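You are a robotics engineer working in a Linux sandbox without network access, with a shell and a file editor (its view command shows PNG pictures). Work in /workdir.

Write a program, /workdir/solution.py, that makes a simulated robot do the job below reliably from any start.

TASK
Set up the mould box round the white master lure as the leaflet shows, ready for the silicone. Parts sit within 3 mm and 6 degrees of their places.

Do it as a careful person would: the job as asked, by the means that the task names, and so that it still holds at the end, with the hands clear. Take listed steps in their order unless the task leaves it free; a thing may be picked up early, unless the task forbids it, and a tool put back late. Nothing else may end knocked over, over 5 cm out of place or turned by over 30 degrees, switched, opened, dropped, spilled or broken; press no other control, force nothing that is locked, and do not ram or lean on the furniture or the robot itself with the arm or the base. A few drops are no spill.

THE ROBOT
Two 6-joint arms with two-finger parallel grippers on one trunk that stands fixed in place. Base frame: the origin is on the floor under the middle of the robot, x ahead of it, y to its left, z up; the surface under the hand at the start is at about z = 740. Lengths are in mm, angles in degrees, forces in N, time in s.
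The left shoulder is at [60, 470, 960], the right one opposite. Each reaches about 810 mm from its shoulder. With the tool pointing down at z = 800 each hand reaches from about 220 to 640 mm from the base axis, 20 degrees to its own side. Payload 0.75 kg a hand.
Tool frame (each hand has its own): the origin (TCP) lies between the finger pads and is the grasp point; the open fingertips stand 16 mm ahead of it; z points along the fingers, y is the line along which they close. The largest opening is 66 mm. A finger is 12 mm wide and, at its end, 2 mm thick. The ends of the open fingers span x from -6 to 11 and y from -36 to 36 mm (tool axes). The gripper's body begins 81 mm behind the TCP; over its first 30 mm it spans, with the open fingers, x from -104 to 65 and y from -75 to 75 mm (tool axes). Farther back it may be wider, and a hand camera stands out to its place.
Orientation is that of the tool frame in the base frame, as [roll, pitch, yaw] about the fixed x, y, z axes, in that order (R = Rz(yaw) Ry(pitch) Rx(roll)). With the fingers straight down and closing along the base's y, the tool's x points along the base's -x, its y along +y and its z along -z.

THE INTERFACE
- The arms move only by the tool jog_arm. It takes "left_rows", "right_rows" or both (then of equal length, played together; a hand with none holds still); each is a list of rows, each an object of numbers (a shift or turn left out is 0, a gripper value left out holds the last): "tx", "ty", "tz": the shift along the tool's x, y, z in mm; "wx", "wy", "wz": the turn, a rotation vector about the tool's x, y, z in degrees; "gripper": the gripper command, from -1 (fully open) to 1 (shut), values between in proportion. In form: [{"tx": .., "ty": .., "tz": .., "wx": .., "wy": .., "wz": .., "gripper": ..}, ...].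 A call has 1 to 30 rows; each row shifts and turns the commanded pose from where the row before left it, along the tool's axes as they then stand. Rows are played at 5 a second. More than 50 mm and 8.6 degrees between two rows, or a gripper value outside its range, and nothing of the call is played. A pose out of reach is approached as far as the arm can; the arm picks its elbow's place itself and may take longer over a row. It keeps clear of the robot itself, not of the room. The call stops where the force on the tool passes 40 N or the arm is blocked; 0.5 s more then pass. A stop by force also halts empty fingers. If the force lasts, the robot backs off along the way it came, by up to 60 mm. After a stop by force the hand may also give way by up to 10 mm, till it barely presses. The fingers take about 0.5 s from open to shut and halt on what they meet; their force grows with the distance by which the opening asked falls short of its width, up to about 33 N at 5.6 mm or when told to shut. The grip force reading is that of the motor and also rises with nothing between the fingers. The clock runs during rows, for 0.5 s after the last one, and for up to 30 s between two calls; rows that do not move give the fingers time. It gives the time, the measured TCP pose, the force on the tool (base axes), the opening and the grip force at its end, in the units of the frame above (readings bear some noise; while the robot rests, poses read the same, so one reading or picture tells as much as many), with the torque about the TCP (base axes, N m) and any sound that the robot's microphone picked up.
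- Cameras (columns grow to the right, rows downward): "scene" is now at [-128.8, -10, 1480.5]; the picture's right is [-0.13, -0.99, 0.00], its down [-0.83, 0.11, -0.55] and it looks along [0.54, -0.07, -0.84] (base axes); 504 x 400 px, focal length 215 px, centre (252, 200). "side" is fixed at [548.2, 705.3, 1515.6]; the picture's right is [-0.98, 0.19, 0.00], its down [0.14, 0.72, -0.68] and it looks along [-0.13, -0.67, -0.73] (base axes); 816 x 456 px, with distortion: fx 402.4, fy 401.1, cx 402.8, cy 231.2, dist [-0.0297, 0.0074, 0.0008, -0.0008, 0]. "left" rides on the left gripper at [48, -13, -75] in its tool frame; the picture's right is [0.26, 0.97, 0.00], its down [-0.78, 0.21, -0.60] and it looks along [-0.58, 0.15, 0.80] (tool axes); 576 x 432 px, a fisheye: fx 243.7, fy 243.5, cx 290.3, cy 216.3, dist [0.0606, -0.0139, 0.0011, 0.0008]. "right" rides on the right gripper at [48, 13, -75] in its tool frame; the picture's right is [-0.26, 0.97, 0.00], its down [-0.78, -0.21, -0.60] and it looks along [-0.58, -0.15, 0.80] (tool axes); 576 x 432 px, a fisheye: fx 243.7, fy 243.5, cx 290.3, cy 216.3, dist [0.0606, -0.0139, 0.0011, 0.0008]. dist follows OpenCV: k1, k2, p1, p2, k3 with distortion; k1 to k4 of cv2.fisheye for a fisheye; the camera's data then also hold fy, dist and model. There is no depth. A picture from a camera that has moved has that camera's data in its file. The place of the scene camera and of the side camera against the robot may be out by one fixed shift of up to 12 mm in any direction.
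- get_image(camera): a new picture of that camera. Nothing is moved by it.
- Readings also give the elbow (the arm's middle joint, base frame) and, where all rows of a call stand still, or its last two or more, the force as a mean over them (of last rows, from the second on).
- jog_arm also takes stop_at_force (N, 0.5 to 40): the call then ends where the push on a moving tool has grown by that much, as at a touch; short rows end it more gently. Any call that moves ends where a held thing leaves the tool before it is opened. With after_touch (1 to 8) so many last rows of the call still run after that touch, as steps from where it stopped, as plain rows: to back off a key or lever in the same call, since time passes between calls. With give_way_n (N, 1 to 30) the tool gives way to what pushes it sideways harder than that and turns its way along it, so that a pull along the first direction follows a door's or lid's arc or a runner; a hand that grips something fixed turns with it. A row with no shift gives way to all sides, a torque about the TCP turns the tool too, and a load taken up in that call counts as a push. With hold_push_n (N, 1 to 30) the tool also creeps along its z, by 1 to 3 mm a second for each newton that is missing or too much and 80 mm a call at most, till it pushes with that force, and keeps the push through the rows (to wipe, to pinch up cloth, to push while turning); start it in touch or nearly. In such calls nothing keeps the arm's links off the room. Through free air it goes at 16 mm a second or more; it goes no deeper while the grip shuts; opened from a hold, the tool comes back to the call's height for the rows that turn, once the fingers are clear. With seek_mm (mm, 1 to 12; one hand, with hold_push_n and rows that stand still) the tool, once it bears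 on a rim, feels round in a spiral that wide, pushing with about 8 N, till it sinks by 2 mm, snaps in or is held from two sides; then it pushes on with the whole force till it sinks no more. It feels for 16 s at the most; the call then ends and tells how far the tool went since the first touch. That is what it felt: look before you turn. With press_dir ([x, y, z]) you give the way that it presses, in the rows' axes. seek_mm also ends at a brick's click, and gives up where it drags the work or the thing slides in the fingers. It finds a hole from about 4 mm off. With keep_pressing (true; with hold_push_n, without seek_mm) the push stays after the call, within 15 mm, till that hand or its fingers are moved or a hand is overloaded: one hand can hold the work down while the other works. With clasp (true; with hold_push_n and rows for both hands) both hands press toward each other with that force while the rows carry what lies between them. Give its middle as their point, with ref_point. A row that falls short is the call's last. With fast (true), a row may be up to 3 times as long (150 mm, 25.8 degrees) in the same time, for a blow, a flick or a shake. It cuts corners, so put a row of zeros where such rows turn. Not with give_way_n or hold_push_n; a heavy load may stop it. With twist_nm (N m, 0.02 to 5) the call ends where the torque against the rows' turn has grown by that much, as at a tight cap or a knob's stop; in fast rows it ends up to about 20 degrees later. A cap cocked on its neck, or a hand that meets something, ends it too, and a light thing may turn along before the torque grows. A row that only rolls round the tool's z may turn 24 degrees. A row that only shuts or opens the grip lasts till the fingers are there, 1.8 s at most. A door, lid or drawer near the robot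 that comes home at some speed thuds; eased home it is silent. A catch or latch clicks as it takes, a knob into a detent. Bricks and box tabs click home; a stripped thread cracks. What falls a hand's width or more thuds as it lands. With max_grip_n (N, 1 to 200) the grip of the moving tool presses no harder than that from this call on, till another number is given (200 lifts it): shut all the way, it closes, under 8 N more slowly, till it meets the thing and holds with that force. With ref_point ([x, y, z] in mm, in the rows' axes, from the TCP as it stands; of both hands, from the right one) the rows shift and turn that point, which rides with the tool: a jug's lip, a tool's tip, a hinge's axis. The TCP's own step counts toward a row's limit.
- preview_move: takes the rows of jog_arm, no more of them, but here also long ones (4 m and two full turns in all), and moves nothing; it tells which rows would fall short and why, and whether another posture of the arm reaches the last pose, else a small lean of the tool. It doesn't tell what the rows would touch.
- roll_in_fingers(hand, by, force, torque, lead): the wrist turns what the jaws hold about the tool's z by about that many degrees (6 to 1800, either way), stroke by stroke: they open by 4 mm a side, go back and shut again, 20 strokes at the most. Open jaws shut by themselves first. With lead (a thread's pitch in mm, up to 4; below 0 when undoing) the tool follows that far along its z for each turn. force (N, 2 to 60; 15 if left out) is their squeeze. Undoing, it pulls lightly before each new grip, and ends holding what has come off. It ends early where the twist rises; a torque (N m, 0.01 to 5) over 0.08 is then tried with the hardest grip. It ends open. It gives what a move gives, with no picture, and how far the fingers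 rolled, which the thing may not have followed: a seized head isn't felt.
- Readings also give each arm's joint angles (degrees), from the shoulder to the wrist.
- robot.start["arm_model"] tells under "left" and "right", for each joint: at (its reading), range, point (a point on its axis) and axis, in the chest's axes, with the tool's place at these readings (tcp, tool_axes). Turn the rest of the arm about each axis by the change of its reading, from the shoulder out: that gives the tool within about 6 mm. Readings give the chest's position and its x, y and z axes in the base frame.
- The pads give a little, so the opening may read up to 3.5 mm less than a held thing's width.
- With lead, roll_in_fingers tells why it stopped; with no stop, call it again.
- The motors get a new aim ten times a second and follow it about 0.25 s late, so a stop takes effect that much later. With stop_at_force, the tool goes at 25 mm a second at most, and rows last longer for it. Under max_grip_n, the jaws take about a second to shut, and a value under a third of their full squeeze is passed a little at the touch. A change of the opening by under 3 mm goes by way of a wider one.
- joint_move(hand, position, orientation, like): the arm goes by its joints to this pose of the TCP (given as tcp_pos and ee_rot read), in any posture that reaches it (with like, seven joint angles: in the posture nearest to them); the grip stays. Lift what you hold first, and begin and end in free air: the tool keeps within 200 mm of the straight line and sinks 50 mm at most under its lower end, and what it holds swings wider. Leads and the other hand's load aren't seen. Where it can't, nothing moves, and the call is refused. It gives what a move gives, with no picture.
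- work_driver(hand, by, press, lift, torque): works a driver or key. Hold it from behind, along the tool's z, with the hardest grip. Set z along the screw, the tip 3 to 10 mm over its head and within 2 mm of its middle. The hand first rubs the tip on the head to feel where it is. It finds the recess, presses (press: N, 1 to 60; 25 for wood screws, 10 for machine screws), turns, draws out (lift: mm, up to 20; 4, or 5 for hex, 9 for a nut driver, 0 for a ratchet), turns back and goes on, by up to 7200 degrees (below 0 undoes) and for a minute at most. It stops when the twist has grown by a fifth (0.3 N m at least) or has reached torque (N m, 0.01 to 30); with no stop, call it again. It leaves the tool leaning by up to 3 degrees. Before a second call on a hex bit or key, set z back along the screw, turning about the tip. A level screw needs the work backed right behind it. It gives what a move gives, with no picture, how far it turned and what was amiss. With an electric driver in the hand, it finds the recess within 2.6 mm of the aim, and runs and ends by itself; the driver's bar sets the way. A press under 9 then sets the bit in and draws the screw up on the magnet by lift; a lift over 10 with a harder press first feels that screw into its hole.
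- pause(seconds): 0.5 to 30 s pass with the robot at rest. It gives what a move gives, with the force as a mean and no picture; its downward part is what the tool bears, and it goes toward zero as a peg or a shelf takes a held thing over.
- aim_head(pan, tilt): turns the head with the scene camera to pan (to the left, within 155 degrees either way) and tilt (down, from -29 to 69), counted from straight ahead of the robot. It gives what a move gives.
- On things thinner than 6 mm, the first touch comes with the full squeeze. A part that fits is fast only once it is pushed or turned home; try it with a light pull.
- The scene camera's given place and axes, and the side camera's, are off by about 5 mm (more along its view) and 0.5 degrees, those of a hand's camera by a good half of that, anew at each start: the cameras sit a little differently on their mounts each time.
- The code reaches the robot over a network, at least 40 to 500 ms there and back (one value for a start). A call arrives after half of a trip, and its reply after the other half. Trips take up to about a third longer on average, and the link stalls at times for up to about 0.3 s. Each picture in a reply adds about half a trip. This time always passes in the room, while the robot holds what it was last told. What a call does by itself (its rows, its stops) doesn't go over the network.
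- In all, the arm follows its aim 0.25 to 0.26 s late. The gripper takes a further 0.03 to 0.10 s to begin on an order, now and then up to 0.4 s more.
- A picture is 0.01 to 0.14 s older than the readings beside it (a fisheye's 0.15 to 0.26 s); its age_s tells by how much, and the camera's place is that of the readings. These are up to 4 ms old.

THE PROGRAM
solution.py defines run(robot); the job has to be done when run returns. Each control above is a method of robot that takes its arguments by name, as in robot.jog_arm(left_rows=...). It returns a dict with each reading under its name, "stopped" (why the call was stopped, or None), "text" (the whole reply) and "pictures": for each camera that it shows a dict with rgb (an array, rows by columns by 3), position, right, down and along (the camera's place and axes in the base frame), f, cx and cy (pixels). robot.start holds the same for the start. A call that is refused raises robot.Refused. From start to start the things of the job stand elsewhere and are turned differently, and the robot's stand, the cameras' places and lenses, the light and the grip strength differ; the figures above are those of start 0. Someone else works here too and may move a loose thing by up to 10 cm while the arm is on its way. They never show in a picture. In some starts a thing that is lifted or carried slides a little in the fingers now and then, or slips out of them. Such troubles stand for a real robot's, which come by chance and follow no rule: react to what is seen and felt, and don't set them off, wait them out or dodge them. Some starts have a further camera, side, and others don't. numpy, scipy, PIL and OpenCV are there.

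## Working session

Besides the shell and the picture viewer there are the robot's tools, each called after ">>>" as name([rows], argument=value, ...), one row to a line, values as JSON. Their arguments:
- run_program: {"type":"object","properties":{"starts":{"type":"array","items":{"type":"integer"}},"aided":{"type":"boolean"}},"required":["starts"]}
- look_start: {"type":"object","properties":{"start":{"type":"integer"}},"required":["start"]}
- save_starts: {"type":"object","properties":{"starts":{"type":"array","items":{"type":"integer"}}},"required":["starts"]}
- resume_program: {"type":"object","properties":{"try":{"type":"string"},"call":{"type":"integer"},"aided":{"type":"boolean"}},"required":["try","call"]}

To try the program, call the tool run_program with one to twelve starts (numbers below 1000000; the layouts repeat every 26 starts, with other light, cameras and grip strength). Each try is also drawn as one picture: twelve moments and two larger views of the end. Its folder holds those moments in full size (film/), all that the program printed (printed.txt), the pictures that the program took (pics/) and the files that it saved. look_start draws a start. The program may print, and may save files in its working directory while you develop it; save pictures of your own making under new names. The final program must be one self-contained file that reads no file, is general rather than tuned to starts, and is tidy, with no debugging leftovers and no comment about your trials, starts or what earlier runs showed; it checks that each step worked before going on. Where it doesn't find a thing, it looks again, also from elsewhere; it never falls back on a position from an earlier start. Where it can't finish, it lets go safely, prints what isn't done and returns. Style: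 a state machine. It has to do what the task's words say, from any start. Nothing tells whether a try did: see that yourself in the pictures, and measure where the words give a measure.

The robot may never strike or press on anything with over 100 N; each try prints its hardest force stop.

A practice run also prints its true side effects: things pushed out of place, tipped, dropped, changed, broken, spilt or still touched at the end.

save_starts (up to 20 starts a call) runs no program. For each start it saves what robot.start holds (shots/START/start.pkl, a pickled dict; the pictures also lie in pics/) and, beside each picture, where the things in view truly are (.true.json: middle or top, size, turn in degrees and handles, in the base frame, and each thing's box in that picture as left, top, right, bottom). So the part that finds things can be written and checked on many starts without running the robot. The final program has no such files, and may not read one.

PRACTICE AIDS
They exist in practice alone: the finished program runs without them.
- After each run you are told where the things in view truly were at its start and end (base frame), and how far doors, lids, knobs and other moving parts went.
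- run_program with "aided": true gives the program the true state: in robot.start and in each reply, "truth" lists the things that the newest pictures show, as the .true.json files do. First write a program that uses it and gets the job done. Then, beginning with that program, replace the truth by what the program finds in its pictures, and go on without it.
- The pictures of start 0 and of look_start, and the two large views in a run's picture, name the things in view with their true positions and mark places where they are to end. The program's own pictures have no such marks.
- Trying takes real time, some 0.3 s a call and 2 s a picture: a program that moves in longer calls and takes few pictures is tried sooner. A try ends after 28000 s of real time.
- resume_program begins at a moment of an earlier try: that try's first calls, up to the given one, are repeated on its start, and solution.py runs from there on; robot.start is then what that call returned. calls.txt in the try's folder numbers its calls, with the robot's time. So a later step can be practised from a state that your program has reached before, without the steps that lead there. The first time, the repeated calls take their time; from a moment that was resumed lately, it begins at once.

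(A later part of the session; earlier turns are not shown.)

```bash
cd /workdir; wc -l parts/*.py; cat build.sh; cat parts/70_job.py
```

```text
   169 parts/10_math.py
   156 parts/20_shapes.py
   104 parts/25_parts.py
   192 parts/30_vision.py
   233 parts/40_scene.py
   180 parts/50_arm.py
    94 parts/55_calibration.py
   272 parts/57_finder.py
   339 parts/60_planner.py
   609 parts/70_job.py
   118 parts/90_dev.py
  2466 total
#!/bin/bash
cd /workdir; if [ "$1" = final ]; then cat parts/[0-8]*.py > solution.py; else cat parts/[0-9]*.py > solution.py; echo "DEV.update($1)" >> solution.py; fi; python3 -m py_compile solution.py && wc -l solution.py
# ---------------------------------------------------------------- the job

State = enum.Enum('State', 'SURVEY CHOOSE SEARCH APPROACH GRASP CARRY HAND_OVER SEAT SET_DOWN CHECK ALIGN EXAMINE INSPECT RECOVER FINISH DONE')
FIRST_LOOKS = ((300, 470, 960, 0, -5), (500, 460, 940, 0, 5), (540, 300, 950, 0, 15), (470, 150, 940, 10, 10),
               (330, 170, 950, 10, -5), (390, 320, 940, 0, -5))
COUNTS = collections.Counter(place.kind for places in places_in_order() for place in places)
MOST_CHOICES, MOST_SETBACKS, MOST_CARRIES, MOST_ALIGNINGS, MOST_TURNINGS = 120, 24, 4, 5, 4
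# One picture tells a held part's distance worst, so the taps at a seat also try it nearer and farther.
TAP_DEPTHS = (0, 0, 0, 2, -2, 0, 4, -4, 0, 6, -6, 0)
LOOSE_GRIP, LIGHT_GRIP = 2, 8
SLIDING, PIVOTING = (4, .5, 5, 1, 1.5, 1), (4, .5, 5, 1, 10, 1)
# The bed's way into its recess: x, y and z of its leading corner from the seat, then its roll and pitch.
TUCK = ((-3.5, -3.5, 5, 4, 2), (-3.5, -3.5, -3, 4, 2), (3.5, -3.5, -5, 4, 1), (3.5, 3, -5, 3, 0), (3, 3, -5, 0, 0))
# A wall's way into its grooves: x of its leading corner from the seat, z from the post's top, the share of its pitch,
# and the end that has to be in line with its groove before going on.
FEED = ((4.5, 4, 1, 0), (4.5, -7, 1, -1), (-4, -8, 1, 0), (-4, -7, 0, 1), (0, -9, 0, 0))


def misfit(kind, T, seat):
    """The shift, and the turn about its middle, that bring a part to the nearest form of its seat."""
    if kind.name == 'peg':
        return np.r_[seat[:3, 3] - T[:3, 3], rotvec(turn_onto(T[:3, 2], seat[:3, 2]))]
    turn = min((rotvec((seat @ S)[:3, :3] @ T[:3, :3].T) for S in kind.symmetries), key=norm)
    return np.r_[seat[:3, 3] - T[:3, 3], turn]


def foot_moves(kind, T, off):
    """How far a step moves the underside of a part sideways, and how far down, at the most."""
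    foot = kind.cloud @ T[:3, :3].T
    moves = off[:3] + np.cross(np.radians(off[3:]), foot[foot[:, 2] < foot[:, 2].min() + 5])
    return norm(moves[:, :2], axis=1).max(), -moves[:, 2].min()


def coverage(scene, views, points, but=()):
    """How well each point has been seen: 1 for each clear view from near by."""
    things = scene.things(but)
    return sum((view.sees(points, things) * np.minimum(300 / norm(points - view.eye, axis=1), 1) ** 4 for view in views), np.zeros(len(points)))


class Job:
    def __init__(self, robot):
        self.robot, self.scene = robot, Scene()
        self.arms = [Arm(robot, hand) for hand in HANDS]
        self.arm, self.calibration, self.drift = self.arms[0], None, np.eye(4)
        self.part, self.place, self.take, self.spot, self.passed = None, None, None, None, False
        self.leave, self.seat_pose, self.astray = None, None, 0.
        self.choices, self.setbacks, self.carries, self.alignings, self.turnings = 0, 0, 0, 0, 0
        self.unsure, self.doubted, self.wanted, self.sought, self.lost = False, [], None, set(), {}

    def run(self):
        state = State.SURVEY
        while state is not State.DONE:
            try:
                state = getattr(self, state.name.lower())()
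            except (Setback, self.robot.Refused) as trouble:
                print(f'{state.name}: {trouble}')
                self.setbacks, self.unsure = self.setbacks + 1, True
                state = State.DONE if state is State.FINISH else State.RECOVER if self.setbacks < MOST_SETBACKS + 4 else State.FINISH
        for place in self.scene.places:
            if not place.part:
                print(f'Not done: a {place.kind.name} is not in its place.')

    # ---- moving and looking

    def other(self, arm):
        return self.arms[arm is self.arms[0]]

    def in_way(self, arm):
        """Everything that the arm could run into."""
        other = self.other(arm)
        return self.scene.things([arm.part, other.part]) + other.things()

    def go(self, arm, goal, **options):
        self.arm = arm
        if not arm.follow(route(self.in_way(arm), arm, goal), **options):
            raise Setback('the arm was stopped on its way')

    def travel(self, arm, tool):
        other = self.other(arm)
        if not other.part and np.abs(other.joints - other.home).max() > 5:
            self.go(other, other.home, rest=0)
        self.go(arm, arm.joints_for(tool))

    def slide(self, tool, **options):
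        if not self.arm.slide(tool, **options):
            raise Setback('the hand was stopped')

    def look_at(self, points, distances, arms=None, but=(), eye=None):
        found = viewpoint(self.scene, arms or self.arms, points, distances, but, eye)
        if not found:
            raise Setback('there is no place to look from')
        self.travel(*found)
        self.arm.grip(FULLY_OPEN)
        return self.arm.look()

    def look_over(self, points, views, count, distances=(200, 280), but=()):
        """Adds views of those points that have been seen least."""
        for _ in range(count):
            seen = coverage(self.scene, views, points, but)
            views.append(self.look_at(points[seen <= max(.5, np.percentile(seen, 25))], distances, but=but))

    def table_points(self):
        """Points a little above whatever is on the table."""
        points = apply(self.scene.pose_of('room'), list(itertools.product(range(15, 500, 35), range(80, 1170, 35), [22])))
        points[:, 2] += (Obstacles([self.scene.fixtures['plate']]).floor(points) > 0) * 32
        return points[Obstacles(self.scene.things()).distance(points) > 8]

    def calibrate(self, views, tries=0):
        """Takes the views into the calibration, or into the best borne out of so many fresh ones."""
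        guesses = [self.calibration.landmarks, {name: self.calibration.pose_of(name) for name in LANDMARKS}]
        fresh = [Calibration(self.arms, guesses[i % 2]).take_in(views) for i in range(tries)]
        self.calibration = max(fresh, key=lambda calibration: calibration.support) if fresh else self.calibration.take_in(views)
        self.calibration.adopt()
        self.scene.fixtures.update({name: (shape, self.calibration.pose_of(name)) for name, shape in LANDMARKS.items()})
        self.scene.parts = [Part(kind, self.scene.pose_of('walls board') @ T, 'walls board') for kind, T in RACK]

    def around(self, but):
        """The things near the plate, where the working arm sees them."""
        return [(shape, self.drift @ T) for shape, T in self.scene.things(['room', 'robot', *but])]

    def anchor(self, view):
        """Finds the plate in a view; the drift then leads from the scene to where this arm sees it."""
        plate, arm, (shape, seated) = self.scene.pose_of('plate'), view.arm, self.scene.assembly()
        blockers = self.around(['plate', arm.part, *seated]) + ([(arm.part.kind.shape, view.tool @ arm.hold)] if arm.part else [])
        T, match = self.drift @ plate, Match(plate)
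        for scale, tries in ((1, 1), (1, 2), (3, 3)):
            if match.score < .8:
                spread = upright_spread(T, scale * np.array([2.5, 2.5, 1.5, .5, .5, .7]))
                match = max(match, locate(shape, T, [view], spread, blockers, tries), key=merit)
        match = slid_lengthwise(shape, match, [view], blockers)
        if match.score < .55 or match.count < 50:
            return False
        moved = gap(plate, match.pose) * FLAT
        if norm(moved * (1, 1, 0, 0, 0, 2)) > (6 if arm.part else 2.5):
            self.scene.move('plate', plate @ step(moved))
        self.drift = match.pose @ inv(self.scene.pose_of('plate'))
        return True

    def on_plate(self, view):
        """The view, placed by where it shows the plate."""
        self.anchor(view)
        view = copy.copy(view)
        view.pose = inv(self.drift) @ view.pose
        return view

    def forget(self, part):
        self.lost[part.kind] = part.pose[:3, 3]
        self.sought.discard(part.kind)
        self.scene.parts.remove(part)

    def judge(self, part, views):
        """The match for a part that should be in its place, and whether it is there."""
        sigmas = (3, 1, .5, 3, 1, 1) if part.kind.name == 'lure' else (1.5, 1.5, 1, 1.5, 1.5, 1.5)
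        blockers = self.scene.things([part])
        match = locate(part.kind.shape, part.pose, views, spread_about(part.pose, part.pose, sigmas), blockers, tries=3)
        if part.kind.name == 'peg':
            match.score *= all(brass_agrees(match.pose, view, self.scene.parts_of(KINDS['bed'])[0].pose, blockers) for view in views)
        off = misfit(part.kind, match.pose, part.pose)
        aside, raised_by = foot_moves(part.kind, part.pose, off)
        sunk = part.kind.name != 'bed' or bool(part.place) or (aside < 2 and raised_by < 1.4)
        hidden = bool(part.place) and match.count < 12
        return match, hidden or match.score > .35 and norm(off[:3]) < 3 and norm(off[3:]) < 6 and sunk

    def take_back(self, part, match):
        """Counts a part as loose again."""
        if part.place:
            part.place.part, part.place = None, None
        part.on = None
        if match.score > .5:
            part.pose = match.pose
        else:
            self.forget(part)

    # ---- gripping

    def come_up(self, stop, way):
        """Brings the open hand in front of its grip, back along the given way, and takes a view."""
        arm, hover = stop.arm, shift(way * RISE) @ stop.tool
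        roomy = Obstacles(self.in_way(arm)).from_fingers([hover], FULLY_OPEN) > 10
        if not roomy:
            arm.grip(stop.opening)
        self.travel(arm, hover)
        arm.grip(FULLY_OPEN if roomy else stop.opening)
        return arm.look()

    def close_on(self, stop, way):
        """Goes the rest of the way and grips; returns how the part may now lie in the fingers, or nothing if they missed it."""
        arm, part = stop.arm, self.part
        arm.grip(stop.opening)
        for distance in (30, 16, 5, 0):
            self.slide(shift(way * distance) @ stop.tool, free=distance > 5)
        blockers = self.scene.things([part]) + self.other(arm).things()[:3]
        match = locate(part.kind.shape, stop.pose, [arm.look()], upright_spread(stop.pose, (1.5, 1.5, .5, .5, .5, 1)), blockers)
        seen = (match.pose if match.score > .4 else stop.pose) @ inv(stop.pose) @ stop.tool
        for opening in (0, min(FULLY_OPEN, stop.width + 10), 0) if stop.askew.any() else (0,):
            arm.grip(opening)
        if not max(stop.width - 6, 1.5) < arm.opening < min(stop.width + 5 + norm(stop.askew) / 2, FULLY_OPEN - 1):
            return []
        off = at_tip(gap(arm.tool @ shift(TIP), seen @ shift(TIP)) * (1, 0, 1, 0, 1, 0))
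        holds = [off @ at_tip(-stop.askew * share) @ inv(stop.grip) for share in np.linspace(0, 1, 1 + int(norm(stop.askew) / 4))]
        arm.part, arm.width, arm.hold, arm.gripped, part.on = part, stop.width, holds[0], holds[0], None
        return holds

    def fit_hold(self, view, hold, sigmas, tries=2):
        T, part = view.tool @ hold, self.arm.part
        return locate(part.kind.shape, T, [view], spread_about(T, view.tool @ shift(TIP), sigmas), self.around([part]), tries)

    def check_hold(self, view):
        """Measures how the part lies in the fingers; it counts as having slid only where the picture plainly says so."""
        arm = self.arm
        if not arm.holding:
            raise Setback('the part is no longer in the fingers')
        best = firm = self.fit_hold(view, arm.gripped, (1, .5, 1, 1, arm.part.kind.swing, 1))
        for sigmas, pivots, margin in zip((SLIDING, PIVOTING), ([0], [0] + [20, -20, 45, -45] * int(firm.score < .55)), arm.part.kind.margins):
            moved = max((self.fit_hold(view, at_tip(np.r_[0, 0, 0, 0, pivot, 0]) @ arm.gripped, sigmas, 4) for pivot in pivots), key=merit)
            if moved.score > best.score + margin + 5 / (firm.count + 1) and moved.count > firm.count / 2:
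                best = moved
        if best is not firm:
            arm.hold = arm.gripped = inv(view.tool) @ best.pose
        elif firm.score > .3:
            arm.hold = inv(view.tool) @ firm.pose

    def let_go(self):
        arm = self.arm
        arm.grip(self.leave.opening)
        arm.part = None
        self.slide(shift(0, 0, RISE) @ arm.tool)

    def withdraw(self, arm):
        """Takes the empty hand away from the other one."""
        for tool in drawn_back(arm, arm.tool):
            arm.slide(tool)

    # ---- seating

    def observe_seat(self):
        view = self.arm.look()
        self.check_hold(view)
        self.anchor(view)
        return self.drift @ self.scene.base_of(self.place) @ self.seat_pose

    def offset(self, T):
        """The step that would bring the held part to the pose."""
        return misfit(self.part.kind, self.arm.tool @ self.arm.hold, T)

    def tool_for(self, T, height):
        """The tool pose that holds the part so high over the pose."""
        return nudge(self.arm.tool @ self.arm.hold, self.offset(shift(0, 0, height) @ T)) @ inv(self.arm.hold)

    def hover(self, T, height):
        for _ in range(3):
            if not self.arm.poise(self.tool_for(T, height)):
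                raise Setback('the hand was stopped')
            off = self.offset(shift(0, 0, height) @ T)
            if foot_moves(self.part.kind, T, off)[0] < .9 and abs(off[2]) < 2:
                break

    def sink(self, T, start):
        """Lowers the part lightly toward the pose, rim by rim, until it is held up."""
        kind = self.part.kind
        levels = sorted([rim - 4 for rim in kind.rims] + [36, 27, 18] * kind.wall + [-2], reverse=True)
        for level in (level for level in levels if level < start):
            clear = self.place.outward(self.scene.pose_of('plate')) * 1.2 * (kind.wall and 0 < level < 20)
            self.slide(self.tool_for(shift(clear) @ T, level), free=False)
            if kind.wall and level > 0:
                self.check_hold(self.arm.look())
            if -self.offset(T)[2] > level + 2.3 + kind.wall:
                break

    def feed_in(self, seat):
        """Leads a wall's near corner down beside its post and into the groove, then its far corner; tells whether both went in."""
        kind, arm = self.part.kind, self.arm
        half, _, low = np.abs(kind.cloud).max(0)
        corner = shift(-half, 0, 5 - low)
        if -self.offset(seat)[2] < kind.rims[0] + 3:
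            self.slide(self.tool_for(seat, kind.rims[0] + 8))
        for x, z, share, end in FEED:
            T = seat @ corner @ pose(ry(-kind.pitch * share), (x, 0, kind.rims[0] + z)) @ inv(corner)
< truncated lines 294-331 >
...ch) in enumerate(TUCK):
            for push in (0, 3, 6, 9):
                T = seat @ corner @ pose(rx(-roll * across) @ ry(pitch * along), (x * along, (y + push) * across, z)) @ inv(corner)
                if z > 0 or within_reach(self.arm.joints_for(T @ inv(self.arm.hold))):
                    self.slide(T @ inv(self.arm.hold), free=z > 0)
                if y < 0 or gap(seat, self.arm.tool @ self.arm.hold)[1] * across > .3:
                    break
            if count == 1:
                self.arm.grip(0, LOOSE_GRIP)

    # ---- the states

    def survey(self):
        views = []
        for arm in self.arms:
            arm.settle(arm.home)
        for arm in self.arms:
            own, side = [], HANDS[arm.hand]
            for x, y, z, yaw, lean in FIRST_LOOKS:
                arm.follow([inverse(arm.hand, pose(rz(side * yaw) @ ry(-lean) @ DOWN, (x, -side * y, z)))])
                own.append(arm.look())
            arm.follow([arm.home], rest=0)
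            calibrate_mount(arm, own)
            arm.tint = table_tint([arm.place_view(view) for view in own])
            views += own
        self.calibration = Calibration(self.arms, rough_landmarks(views))
        self.calibrate(views)
        find_surroundings(self.scene, [view.arm.place_view(view) for view in views])
        plate = apply(self.scene.pose_of('plate'), PLATE.creases[::8, :3])
        views += [self.look_at(plate, (200, 280), [arm], ['plate']) for arm in self.arms for _ in range(2)]
        self.calibrate(views, 3)
        find_surroundings(self.scene, [view.arm.place_view(view) for view in views])
        points = self.table_points()
        for _ in range(6):
            unseen = points[coverage(self.scene, views, points) < .8]
            if len(unseen) < 6:
                break
            views.append(self.look_at(unseen, (220, 280)))
            self.calibrate(views[-1:])
        views = [view.arm.place_view(view) for view in views]
        for kind in COUNTS:
            if not kind.wall:
                self.scene.parts += [Part(kind.name, match.pose) for match in find_parts(self.scene, kind, views, COUNTS[kind])]
        return State.CHOOSE

    def choose(self):
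        self.choices, self.take = self.choices + 1, None
        if self.choices > MOST_CHOICES or self.setbacks > MOST_SETBACKS:
            return State.FINISH
        if self.doubted:
            self.part = self.doubted.pop()
            self.place = self.part.place
            return State.CHECK
        if self.unsure:
            return State.INSPECT
        places = self.scene.next_places()
        if not places:
            return State.FINISH
        for self.wanted in COUNTS:
            if self.wanted not in self.sought and len(self.scene.parts_of(self.wanted)) < COUNTS[self.wanted]:
                return State.SEARCH
        self.wanted = places[0].kind
        parts = [part for part in self.scene.parts_of(self.wanted) if not part.place]
        if not parts:
            return State.SEARCH
        errand = plan(self.scene, self.arms, parts, places) or plan_clearing(self.scene, self.arms, parts[0])
        if not errand:
            self.forget(parts[0])
            raise Setback(f'no way was found to move the {self.wanted.name}')
        self.part, self.place, self.take, self.spot, self.passed = errand
        self.drift, self.carries = np.eye(4), 0
        return State.APPROACH

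    def search(self):
        kind, views, points = self.wanted, [], self.table_points()
        self.sought.add(kind)
        near = norm(points - self.lost.get(kind, np.inf), axis=1) < 140
        for region, looks, least in [(points[near], 3, .55)] * int(near.any()) + [(points, 4, .55), (points, 4, .5), (points, 4, .42)]:
            self.look_over(region, views, looks)
            missing = COUNTS[kind] - len(self.scene.parts_of(kind))
            found = [match for match in find_parts(self.scene, kind, views, missing, (False, True)) if match.score > least]
            self.scene.parts += [Part(kind.name, match.pose, tumbled=True) for match in found]
            if len(found) == missing:
                return State.CHOOSE
        print(f'A {kind.name} was not found.')
        self.setbacks += 5
        return State.CHOOSE

    def approach(self):
        part, planned, view = self.part, self.part.pose, self.come_up(self.take, Z)
        match = relocate(self.scene, part, [view], 1.2 if part.on == 'walls board' and follow_board(self.scene, part.on, view) else 3.5)
        if match.score < (.5 if part.kind.wall else .4):
            self.forget(part)
            print(f'The {part.kind.name} is not where it was.')
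            return State.CHOOSE
        moved = misfit(part.kind, planned, match.pose)
        part.pose = nudge(planned, moved)
        self.take = self.take._replace(pose=part.pose @ inv(planned) @ self.take.pose)
        return State.GRASP if norm(moved[:3]) < 7 and norm(moved[3:]) < 12 else State.CHOOSE

    def grasp(self):
        arm, holds = self.arm, self.close_on(self.take, Z)
        if not holds:
            self.forget(self.part)
            raise Setback(f'the {self.part.kind.name} was not gripped')
        self.slide(shift(0, 0, RISE) @ arm.tool)
        view = arm.look()
        if len(holds) > 1:
            arm.gripped = inv(view.tool) @ max((self.fit_hold(view, hold, (1, 1, 1, 1.5, 1.5, 1.5)) for hold in holds), key=merit).pose
        self.check_hold(view)
        return State.CARRY

    def carry(self):
        """Takes the part to its seat if the hand can; else to the other hand or to a spot on the table."""
        arm, part, kind = self.arm, self.part, self.part.kind
        around, held = Obstacles(self.scene.things([part])), Stop(arm, None, inv(arm.hold), None, arm.width, None)
        self.carries += 1
        if self.place and self.spot is None and self.carries <= MOST_CARRIES and self.setbacks <= MOST_SETBACKS:
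            seats = self.scene.seats(self.place)
            self.leave = not self.passed and Station(kind, seats, [arm], around, LEAVING, held).cheapest()
            if self.leave:
                self.travel(arm, shift(0, 0, kind.rise) @ self.leave.tool)
                return State.SEAT
            if self.passed or kind.wall:
                seat = Station(kind, seats, self.arms, around, LEAVING)
                _, _, self.leave, take = plan_hand_over(self.scene, part, [(0, held)], self.other(arm), seat)
                if take:
                    self.travel(arm, self.leave.tool)
                    self.take = take
                    return State.HAND_OVER
            self.scene.failed_grips[kind].append(held.grip)
        choices = [None, [kind.levelled(DOWN @ arm.hold[:3, :3])]]
        for drop, choice in itertools.product((0, 4, 8, 14), range(-(self.spot is not None), 2)):
            spots = [self.spot] if choice < 0 else free_spots(self.scene, part, choices[choice])
            self.leave = Station(kind, spots, [arm], around, LEAVING, held, drop=drop).cheapest()
            if self.leave:
                self.travel(arm, shift(0, 0, RISE) @ self.leave.tool)
                return State.SET_DOWN
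        raise Setback(f'there is no spot for the {kind.name}')

    def hand_over(self):
        giver, kind = self.arm, self.part.kind
        self.check_hold(giver.look())
        take = self.take._replace(pose=giver.tool @ giver.hold @ inv(self.leave.pose) @ self.take.pose)
        way = -take.tool[:3, 2]
        self.travel(take.arm, drawn_back(take.arm, take.tool)[1])
        view = self.come_up(take, way)
        match = locate(kind.shape, take.pose, [view], upright_spread(take.pose, (2.5, 2.5, 2.5, 1, 1, 1)), giver.things()[:3], 4)
        if match.score < .4 or not self.close_on(take._replace(pose=match.pose), way):
            raise Setback(f'the other hand did not get hold of the {kind.name}')
        giver.grip(self.leave.opening)
        giver.part, self.passed = None, False
        self.withdraw(giver)
        self.check_hold(take.arm.look())
        return State.CARRY

    def seat(self):
        part = self.part
        self.seat_pose = inv(self.scene.base_of(self.place)) @ self.leave.pose
        self.slide(self.tool_for(self.observe_seat(), part.kind.rims[0] + 9))
        (self.tuck_in if part.kind.name == 'bed' else self.tap_in)(self.observe_seat())
        part.pose, part.on = self.scene.base_of(self.place) @ self.seat_pose, 'plate'
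        self.let_go()
        return State.CHECK

    def set_down(self):
        arm, spot = self.arm, self.leave.pose
        self.check_hold(arm.look())
        for height in (16, 5, -2):
            self.slide(self.tool_for(spot, height), free=height > 5)
        self.part.pose, self.place = shift(-self.offset(spot)[:2], 0) @ spot, None
        self.let_go()
        return State.CHECK

    def check(self):
        part, place, kind, view = self.part, self.place, self.part.kind, self.arm.look()
        if not place:
            match = relocate(self.scene, part, [view], 3)
            if match.score < (.5 if kind.wall else .4):
                self.forget(part)
                raise Setback(f'the {kind.name} did not stay where it was set down')
            part.pose = match.pose
            return State.CHOOSE
        match, seated = self.judge(part, [self.on_plate(view)])
        if not seated or part.place or kind.name in ('lure', 'peg'):
            view = self.look_at(apply(part.pose, kind.cloud), np.array([120, 160]) + kind.shape.radius / 2, but=[part])
            match, seated = self.judge(part, [self.on_plate(view)])
        self.astray = gap(part.pose, match.pose)[0]
        if kind.name == 'lure' and match.score > .5 and 1.6 < abs(self.astray) < 15 and self.alignings < MOST_ALIGNINGS:
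            return State.ALIGN
        if not seated and part.place and match.score > .5 and not taking_station(self.scene, self.arms, part).cheapest():
            print(f'Not done: the {kind.name} sits badly, where the fingers cannot get at it.')
        elif not seated:
            self.take_back(part, match)
            raise Setback(f'the {kind.name} does not sit in its place')
        if kind.name == 'peg' and part.tumbled and self.turnings < MOST_TURNINGS:
            return State.EXAMINE
        if kind.name == 'bed' and not part.place:
            part.pose = part.pose @ step(gap(part.pose, match.pose) * FLAT / 2)
        newly, part.place, place.part = not part.place, place, part
        if newly and kind.name == 'peg' and all(other.place for other in self.scene.parts_of(kind)):
            self.doubted += [lure for lure in self.scene.parts_of(KINDS['lure']) if lure.place]
            self.unsure = True
        self.unsure = self.unsure or newly and not self.scene.next_places()
        return State.CHOOSE

    def align(self):
        """Slides the lure along its cavity, held lightly with the fingertips on the bed."""
        part, seat = self.part, self.part.pose
        stop = Station(part.kind, [seat], self.arms, Obstacles(self.scene.things([part])), LEAVING).cheapest()
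        self.alignings += 1 if stop else MOST_ALIGNINGS
        if stop:
            self.anchor(self.come_up(stop, Z))
            arm, over = stop.arm, apply(inv(seat) @ stop.tool, FINGER_CLOUD)[:, 2].min() + LURE_RISE
            arm.grip(stop.opening)
            for height in (20, 6, -1):
                self.slide(shift(seat[:3, 0] * self.astray + Z * (height - over)) @ self.drift @ stop.tool, free=height > 5)
            arm.grip(0, LIGHT_GRIP)
            for _ in range(3):
                if abs(self.astray) > .8 and arm.slide(shift(seat[:3, 0] * -self.astray) @ arm.tool, free=False):
                    self.astray = gap(seat, self.judge(part, [self.on_plate(arm.look())])[0].pose)[0]
            self.leave = stop
            self.let_go()
        return State.CHECK

    def examine(self):
        """Looks down on a seated peg that has tumbled before; one that stands on its chamfered end is taken out again."""
        part, evidence = self.part, 0.
        top = apply(part.pose, np.insert(circle(4), 2, 11, 1))
        for x, y in circle(20, count=8):
            view = self.on_plate(self.look_at(top, (110, 110), but=[part], eye=top.mean(0) + (x, y, 108)))
            match, _ = self.judge(part, [view])
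            evidence += chamfer_evidence(match.pose, view)
            if abs(evidence) > .25:
                break
        if evidence > 0:
            part.tumbled = False
            return State.CHECK
        self.turnings += 1
        self.take_back(part, Match(part.pose @ pose(rx(180)), score=1))
        return State.CHOOSE

    def inspect(self):
        placed, views = [part for part in self.scene.parts if part.place], []
        self.look_over(apply(self.scene.pose_of('plate'), PLATE.creases[::8, :3]), views, 2, (190, 250), ['plate', *placed])
        self.drift = np.eye(4)
        if not any(self.anchor(view) for view in views):
            self.look_over(self.table_points(), views, 4)
            find_plate(self.scene, views)
            raise Setback('the plate is not where it was')
        views = [self.on_plate(view) for view in views]
        uncovered = [part for part in placed if part.kind.name != 'bed' or len(placed) == 1]
        self.unsure, self.doubted = False, [part for part in uncovered if not self.judge(part, views)[1]]
        return State.CHOOSE

    def recover(self):
        if 'room' not in self.scene.fixtures:
            return State.SURVEY
        if self.take:
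            self.scene.failed_grips[self.part.kind].append(self.take.grip)
        meeting = norm(self.arms[0].tool[:3, 3] - self.arms[1].tool[:3, 3]) < 200
        for arm in self.arms:
            if arm.part and not arm.holding:
                arm.part.pose = arm.tool @ arm.hold
                self.scene.dropped.add(arm.part.kind)
                self.forget(arm.part)
                arm.part = None
            if arm.part:
                arm.grip(0)
            elif meeting or arm is self.arm:
                arm.grip(min(FULLY_OPEN, arm.opening + 8))
                if meeting:
                    self.withdraw(arm)
        arm = self.arm = next((arm for arm in self.arms if arm.part), self.arm)
        arm.slide(arm.tool_at(raised(arm, arm.joints, CRUISE)))
        arm.settle(arm.joints)
        self.spot = None
        return State.CARRY if arm.part else State.CHOOSE

    def finish(self):
        for arm in self.arms:
            if arm.part:
                points = apply(arm.tool @ arm.hold, arm.part.kind.cloud)
                drop = (points[:, 2] - np.maximum(Obstacles(self.scene.things([arm.part])).floor(points), TABLE)).min()
                arm.slide(shift(0, 0, -drop) @ arm.tool, free=False)
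                arm.grip(min(FULLY_OPEN, arm.opening + 10))
                arm.part = None
            arm.slide(arm.tool_at(raised(arm, arm.joints, CRUISE + 40)))
            arm.follow([arm.home])
        return State.DONE


def run(robot):
    Job(robot).run()
```

```bash
cd /workdir; sed -n 280,340p parts/70_job.py; cat parts/25_parts.py
```

```text
                self.slide(T @ inv(arm.hold), free=end < 0 or z > 0)
                _, aside, above = apply(inv(T) @ arm.tool @ arm.hold, (end * half, 0, 0))
                if not end or abs(aside) < .9 and above < 2.5:
                    break
            if end and above > 3.2:
                return False
        return True

    def tap_in(self, seat):
        """Lowers the part until it enters, taking new aim each time that it meets a rim."""
        kind, stands = self.part.kind, []
        height = kind.rims[0]
        for tap, depth in enumerate(TAP_DEPTHS):
            if norm(gap(shift(TIP), self.arm.hold @ self.leave.grip @ shift(TIP))) > 10:
                raise Setback(f'the {kind.name} has slid in the fingers')
            sight = self.arm.tool[:3, :3] @ unit(self.arm.hold[:3, 3] - self.arm.mount[:3, 3]) * (1, 1, 0)
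            target = shift(rz(137 * tap) @ X * .1 * tap * (tap > 2) + sight * depth * (PEG.radius / kind.shape.radius) ** .6) @ seat
            if not kind.wall or height < kind.rims[0]:
                self.hover(target, height + 3)
                self.sink(target, height)
            elif self.feed_in(target):
                self.sink(target, height - 10)
            seat = self.observe_seat()
            height = -self.offset(seat)[2]
            stands += [height] * int(height < kind.rims[-1] - 3.2)
            centred = not kind.drop or norm(self.offset(seat)[:2]) < 1.2 + .4 * tap
            if height < kind.rims[-1] / (2 + 2 * kind.wall) + kind.drop and centred or len(stands) > 2 and np.ptp(stands[-3:]) < 1.5:
                return
            height = kind.rims[0] if tap % 4 == 3 else min([rim for rim in kind.rims if rim > height - 3] or kind.rims[:1])
        self.place = None
        raise Setback(f'the {kind.name} would not go into its place')

    def tuck_in(self, seat):
        """Leads the bed in by its far corner, loosely held: along to the end of the recess, over to its side, and flat."""
        along, across, _ = -np.sign(apply(inv(seat), shoulder(self.arm.hand)))
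        corner = shift(100 * along, 29 * across, -BED_TOP)
        for count, (x, y, z, roll, pitch) in enumerate(TUCK):
            for push in (0, 3, 6, 9):
                T = seat @ corner @ pose(rx(-roll * across) @ ry(pitch * along), (x * along, (y + push) * across, z)) @ inv(corner)
                if z > 0 or within_reach(self.arm.joints_for(T @ inv(self.arm.hold))):
                    self.slide(T @ inv(self.arm.hold), free=z > 0)
                if y < 0 or gap(seat, self.arm.tool @ self.arm.hold)[1] * across > .3:
                    break
            if count == 1:
                self.arm.grip(0, LOOSE_GRIP)

    # ---- the states

    def survey(self):
        views = []
        for arm in self.arms:
            arm.settle(arm.home)
        for arm in self.arms:
            own, side = [], HANDS[arm.hand]
            for x, y, z, yaw, lean in FIRST_LOOKS:
                arm.follow([inverse(arm.hand, pose(rz(side * yaw) @ ry(-lean) @ DOWN, (x, -side * y, z)))])
                own.append(arm.look())
            arm.follow([arm.home], rest=0)
            calibrate_mount(arm, own)
            arm.tint = table_tint([arm.place_view(view) for view in own])
            views += own
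# ---------------------------------------------------------------- the parts, each about its own middle

TABLE, BOARD = 740., 749.
PLATE_TOP, RECESS_DEPTH, SOCKET_DEPTH = 11.25, 2.3, 11.
SOCKETS = [(x, y) for x in (103, -103) for y in (32, -32)]
BED_TOP, HOLE_DEPTH, POCKET_DEPTH, LURE_RISE = 8., 8.5, 6., 1.1
BED_RISE = 2 * BED_TOP - RECESS_DEPTH
HOLES = [(x, y) for x in (-79, 66.2) for y in (19, -19)]
CAVITY_X = [-84.5, -83, -80, -76, -70, -62, -54, -45, -35, -25, -12, 0, 15, 30, 45, 58, 62, 65]
CAVITY_LEFT = [1.2, 3.5, 7.2, 9.9, 12.3, 14.7, 16.6, 18.6, 20.6, 21.2, 20.1, 18.4, 15.2, 11.8, 8.5, 5.5, 4.2, 1.8]
CAVITY_RIGHT = [-.8, -2.8, -5.5, -7.8, -11, -14.4, -16.4, -17.1, -17.5, -17.6, -17.2, -16.8, -14.6, -12, -9.6, -7.1, -5.4, -2.4]
# The lure's cross-sections: x, the middle in y, half the width, half the height.
LURE_SECTIONS = np.array([
    [-74.4, -73, -70, -65, -58, -48, -36, -22, -8, 8, 25, 42, 56, 65.7, 71.1, 74],
    [-1.8, -1.4, -.8, -.7, -1.3, -1.8, -1, .1, -.1, -.8, -1.7, -2.4, -2.6, -2.5, -2.2, -1.9],
    [1, 2.9, 5.8, 8.7, 11.7, 14.8, 16.8, 18.4, 18, 16.7, 13.2, 9.5, 7.3, 5.5, 4.1, 1.3],
    [1, 2.5, 4.2, 5.7, 7, 8.2, 8.8, 9.4, 9.1, 8.4, 7.1, 5.5, 4.2, 3.2, 2.2, .7]])


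def plate_shape():
    top, floor = PLATE_TOP, PLATE_TOP - RECESS_DEPTH
    solids = [block((-135, 135), (-60, 60), (-top, top - SOCKET_DEPTH)), block((-92.5, 92.5), (-29.5, 29.5), (0, floor)),
              block((-100.5, 100.5), (-21.5, 21.5), (0, floor))]
    creases = [prism(rectangle(135, 60), -top, top, 4)]
    for s in (1, -1):
        solids += [block((-135, 135), (s * 42.5, s * 60), (0, top)), block((s * 113.5, s * 135), (-60, 60), (0, top)),
                   block((-92.5, 92.5), (s * 29.5, s * 60), (0, top)), block((s * 100.5, s * 135), (-21.5, 21.5), (0, top))]
        for a, b, inward in (((-90, 29.5), (90, 29.5), -Y), ((100.5, -20), (100.5, 20), -X)):
            a, b = s * np.array(a), s * np.array(b)
            creases += [crease((*a, floor), (*b, floor), s * inward, s * inward, 4),
                        crease((*a, top), (*b, top), -s * inward, -s * inward, 4)]
    for x, y in SOCKETS:
        edge = rim(rectangle(10.5, 10.5, (x, y))[::-1], top)
        creases.append(edge[(np.abs(edge[:, 0]) > 100.5) | (np.abs(edge[:, 1]) > 29.5)])
    return Shape(solids, creases)


def bed_shape():
    corner = [(100, 21), (92.1, 21), (92.1, 29)]
    half = [(x, -y) for x, y in corner[::-1]] + corner
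    cavity = list(zip(CAVITY_X, CAVITY_LEFT)) + list(zip(CAVITY_X, CAVITY_RIGHT))[::-1]
    pocket = [(69.2, 4.7), (98.5, 10.6), (98.5, -10.6), (69.2, -4.7)]
    holes = [cavity, pocket] + [circle(5, at)[::-1] for at in HOLES]
    return Shape([block((-100, 100), (-21, 21), (-8, 8)), block((-92.1, 92.1), (-29, 29), (-8, 8))],
                 [prism(half + [(-x, -y) for x, y in half], -8, 8, 3)] + [rim(np.array(h), BED_TOP, Z, 3) for h in holes])


def lure_shape():
    """The lure as it lies on level ground, its tail a little down."""
    x, a = np.r_[-74.4, -74, np.arange(-73, 74, 2), 73.7, 74], np.arange(24) * np.pi / 12
    middle, width, height = (np.interp(x, LURE_SECTIONS[0], row)[:, None] for row in LURE_SECTIONS[1:])
    bulge = 1 + .07 * np.sin(2 * a) ** 2
    rings = np.stack([x[:, None] + 0 * a, middle + width * np.cos(a) * bulge, height * np.sin(a) * bulge], -1) @ ry(2).T
    return Shape([Solid(rings[i:j:4, ::3].reshape(-1, 3) * (1, .92, .92)) for i, j in ((1, 46), (45, 78))],
                 skin=[skin_of(rings)], berth=1.5)


def wedge_shape():
    points = np.array([(x, side * y, z - 9.5) for side in (1, -1) for x, y, z in (
        (-14.2, 3.8, 0), (14, 10.1, 0), (-14.2, 3.8, 9.9), (14, 10.1, 12.4), (-13.1, 2.8, 14.4), (12.3, 8, 18.8))])
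    return Shape([Solid(points)], [polyhedron(points)])


def peg_shape():
    def ring(radius, z):
        return np.c_[circle(radius), np.full(16, z)]
    shoulder_rim = rim(circle(4.45), 8.6)
    shoulder_rim[:, 6:9] = unit(shoulder_rim[:, 9:] + .7 * Z)
    return Shape([Solid(np.vstack([ring(4.1, -10.5), ring(4.4, 8.6), ring(2.7, 10.7)]))],
                 [rim(circle(4.15), -10.5, -Z), shoulder_rim, rim(circle(2.7), 10.7)],
                 [skin_of(np.array([ring(4.1 + .25 * k, -10 + 18 * k) for k in np.linspace(0, 1, 13)]))])


def post_shape():
    side = [(9.85, -9.85), (9.85, -3.2), (5.4, -3.2), (5.4, 3.2), (9.85, 3.2)]
    outline = [(rz(90 * k) @ (x, y, 0))[:2] for k in range(4) for x, y in side]
    bars = [block((s * 3.2, s * 9.85), (t * 3.2, t * 9.85), (-31, 31)) for s in (1, -1) for t in (1, -1)]
    return Shape([block((-5.4, 5.4), (-5.4, 5.4), (-31, 31))] + bars, [rounded(prism(outline, -31, 31, 1.5, 4), .2)])


def wall_shape(half):
    points = np.array([(s * x, t * y, z) for s in (1, -1) for t in (1, -1) for z in (25, -25)
                       for x, y in ((half - 1.3, 2.3), (half, 1.3))])
    return Shape([Solid(points)], [rounded(polyhedron(points, 2.5), .17)])


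def board_shape(fittings):
    """A wooden board, its top at z = 0, with blocks (x, y, half length, half width, height) on it."""
    boxes = [((0, 0, 145, 120), -9, 0)] + [(f[:4], 0, f[4]) for f in fittings]
    return Shape([block((x - a, x + a), (y - b, y + b), (low, high)) for (x, y, a, b), low, high in boxes],
                 [prism(rectangle(a, b, (x, y)), low, high, 4) for (x, y, a, b), low, high in boxes])


PLATE, BED = plate_shape(), bed_shape()
LURE, WEDGE, PEG, POST = lure_shape(), wedge_shape(), peg_shape(), post_shape()
LONG_WALL, SHORT_WALL = wall_shape(97.1), wall_shape(26.1)
PARTS_BOARD = board_shape([(100, 0, 15, 90, 7)])
WALLS_BOARD = board_shape([(-85, 0, 21, 105, 7)] + [(x + side * 7, end * y, 4, 15, 12) for side in (1, -1) for end in (1, -1)
                                                    for x, y in ((-15, 55), (50, 60), (115, 60))])
LANDMARKS = {'plate': PLATE, 'parts board': PARTS_BOARD, 'walls board': WALLS_BOARD}
RACK = [(kind, pose(rz(-90), (x, y, 28))) for kind, x, y in (
    ('short wall', -15, 55), ('short wall', -15, -55), ('long wall', 50, 0), ('long wall', 115, 0))]
```

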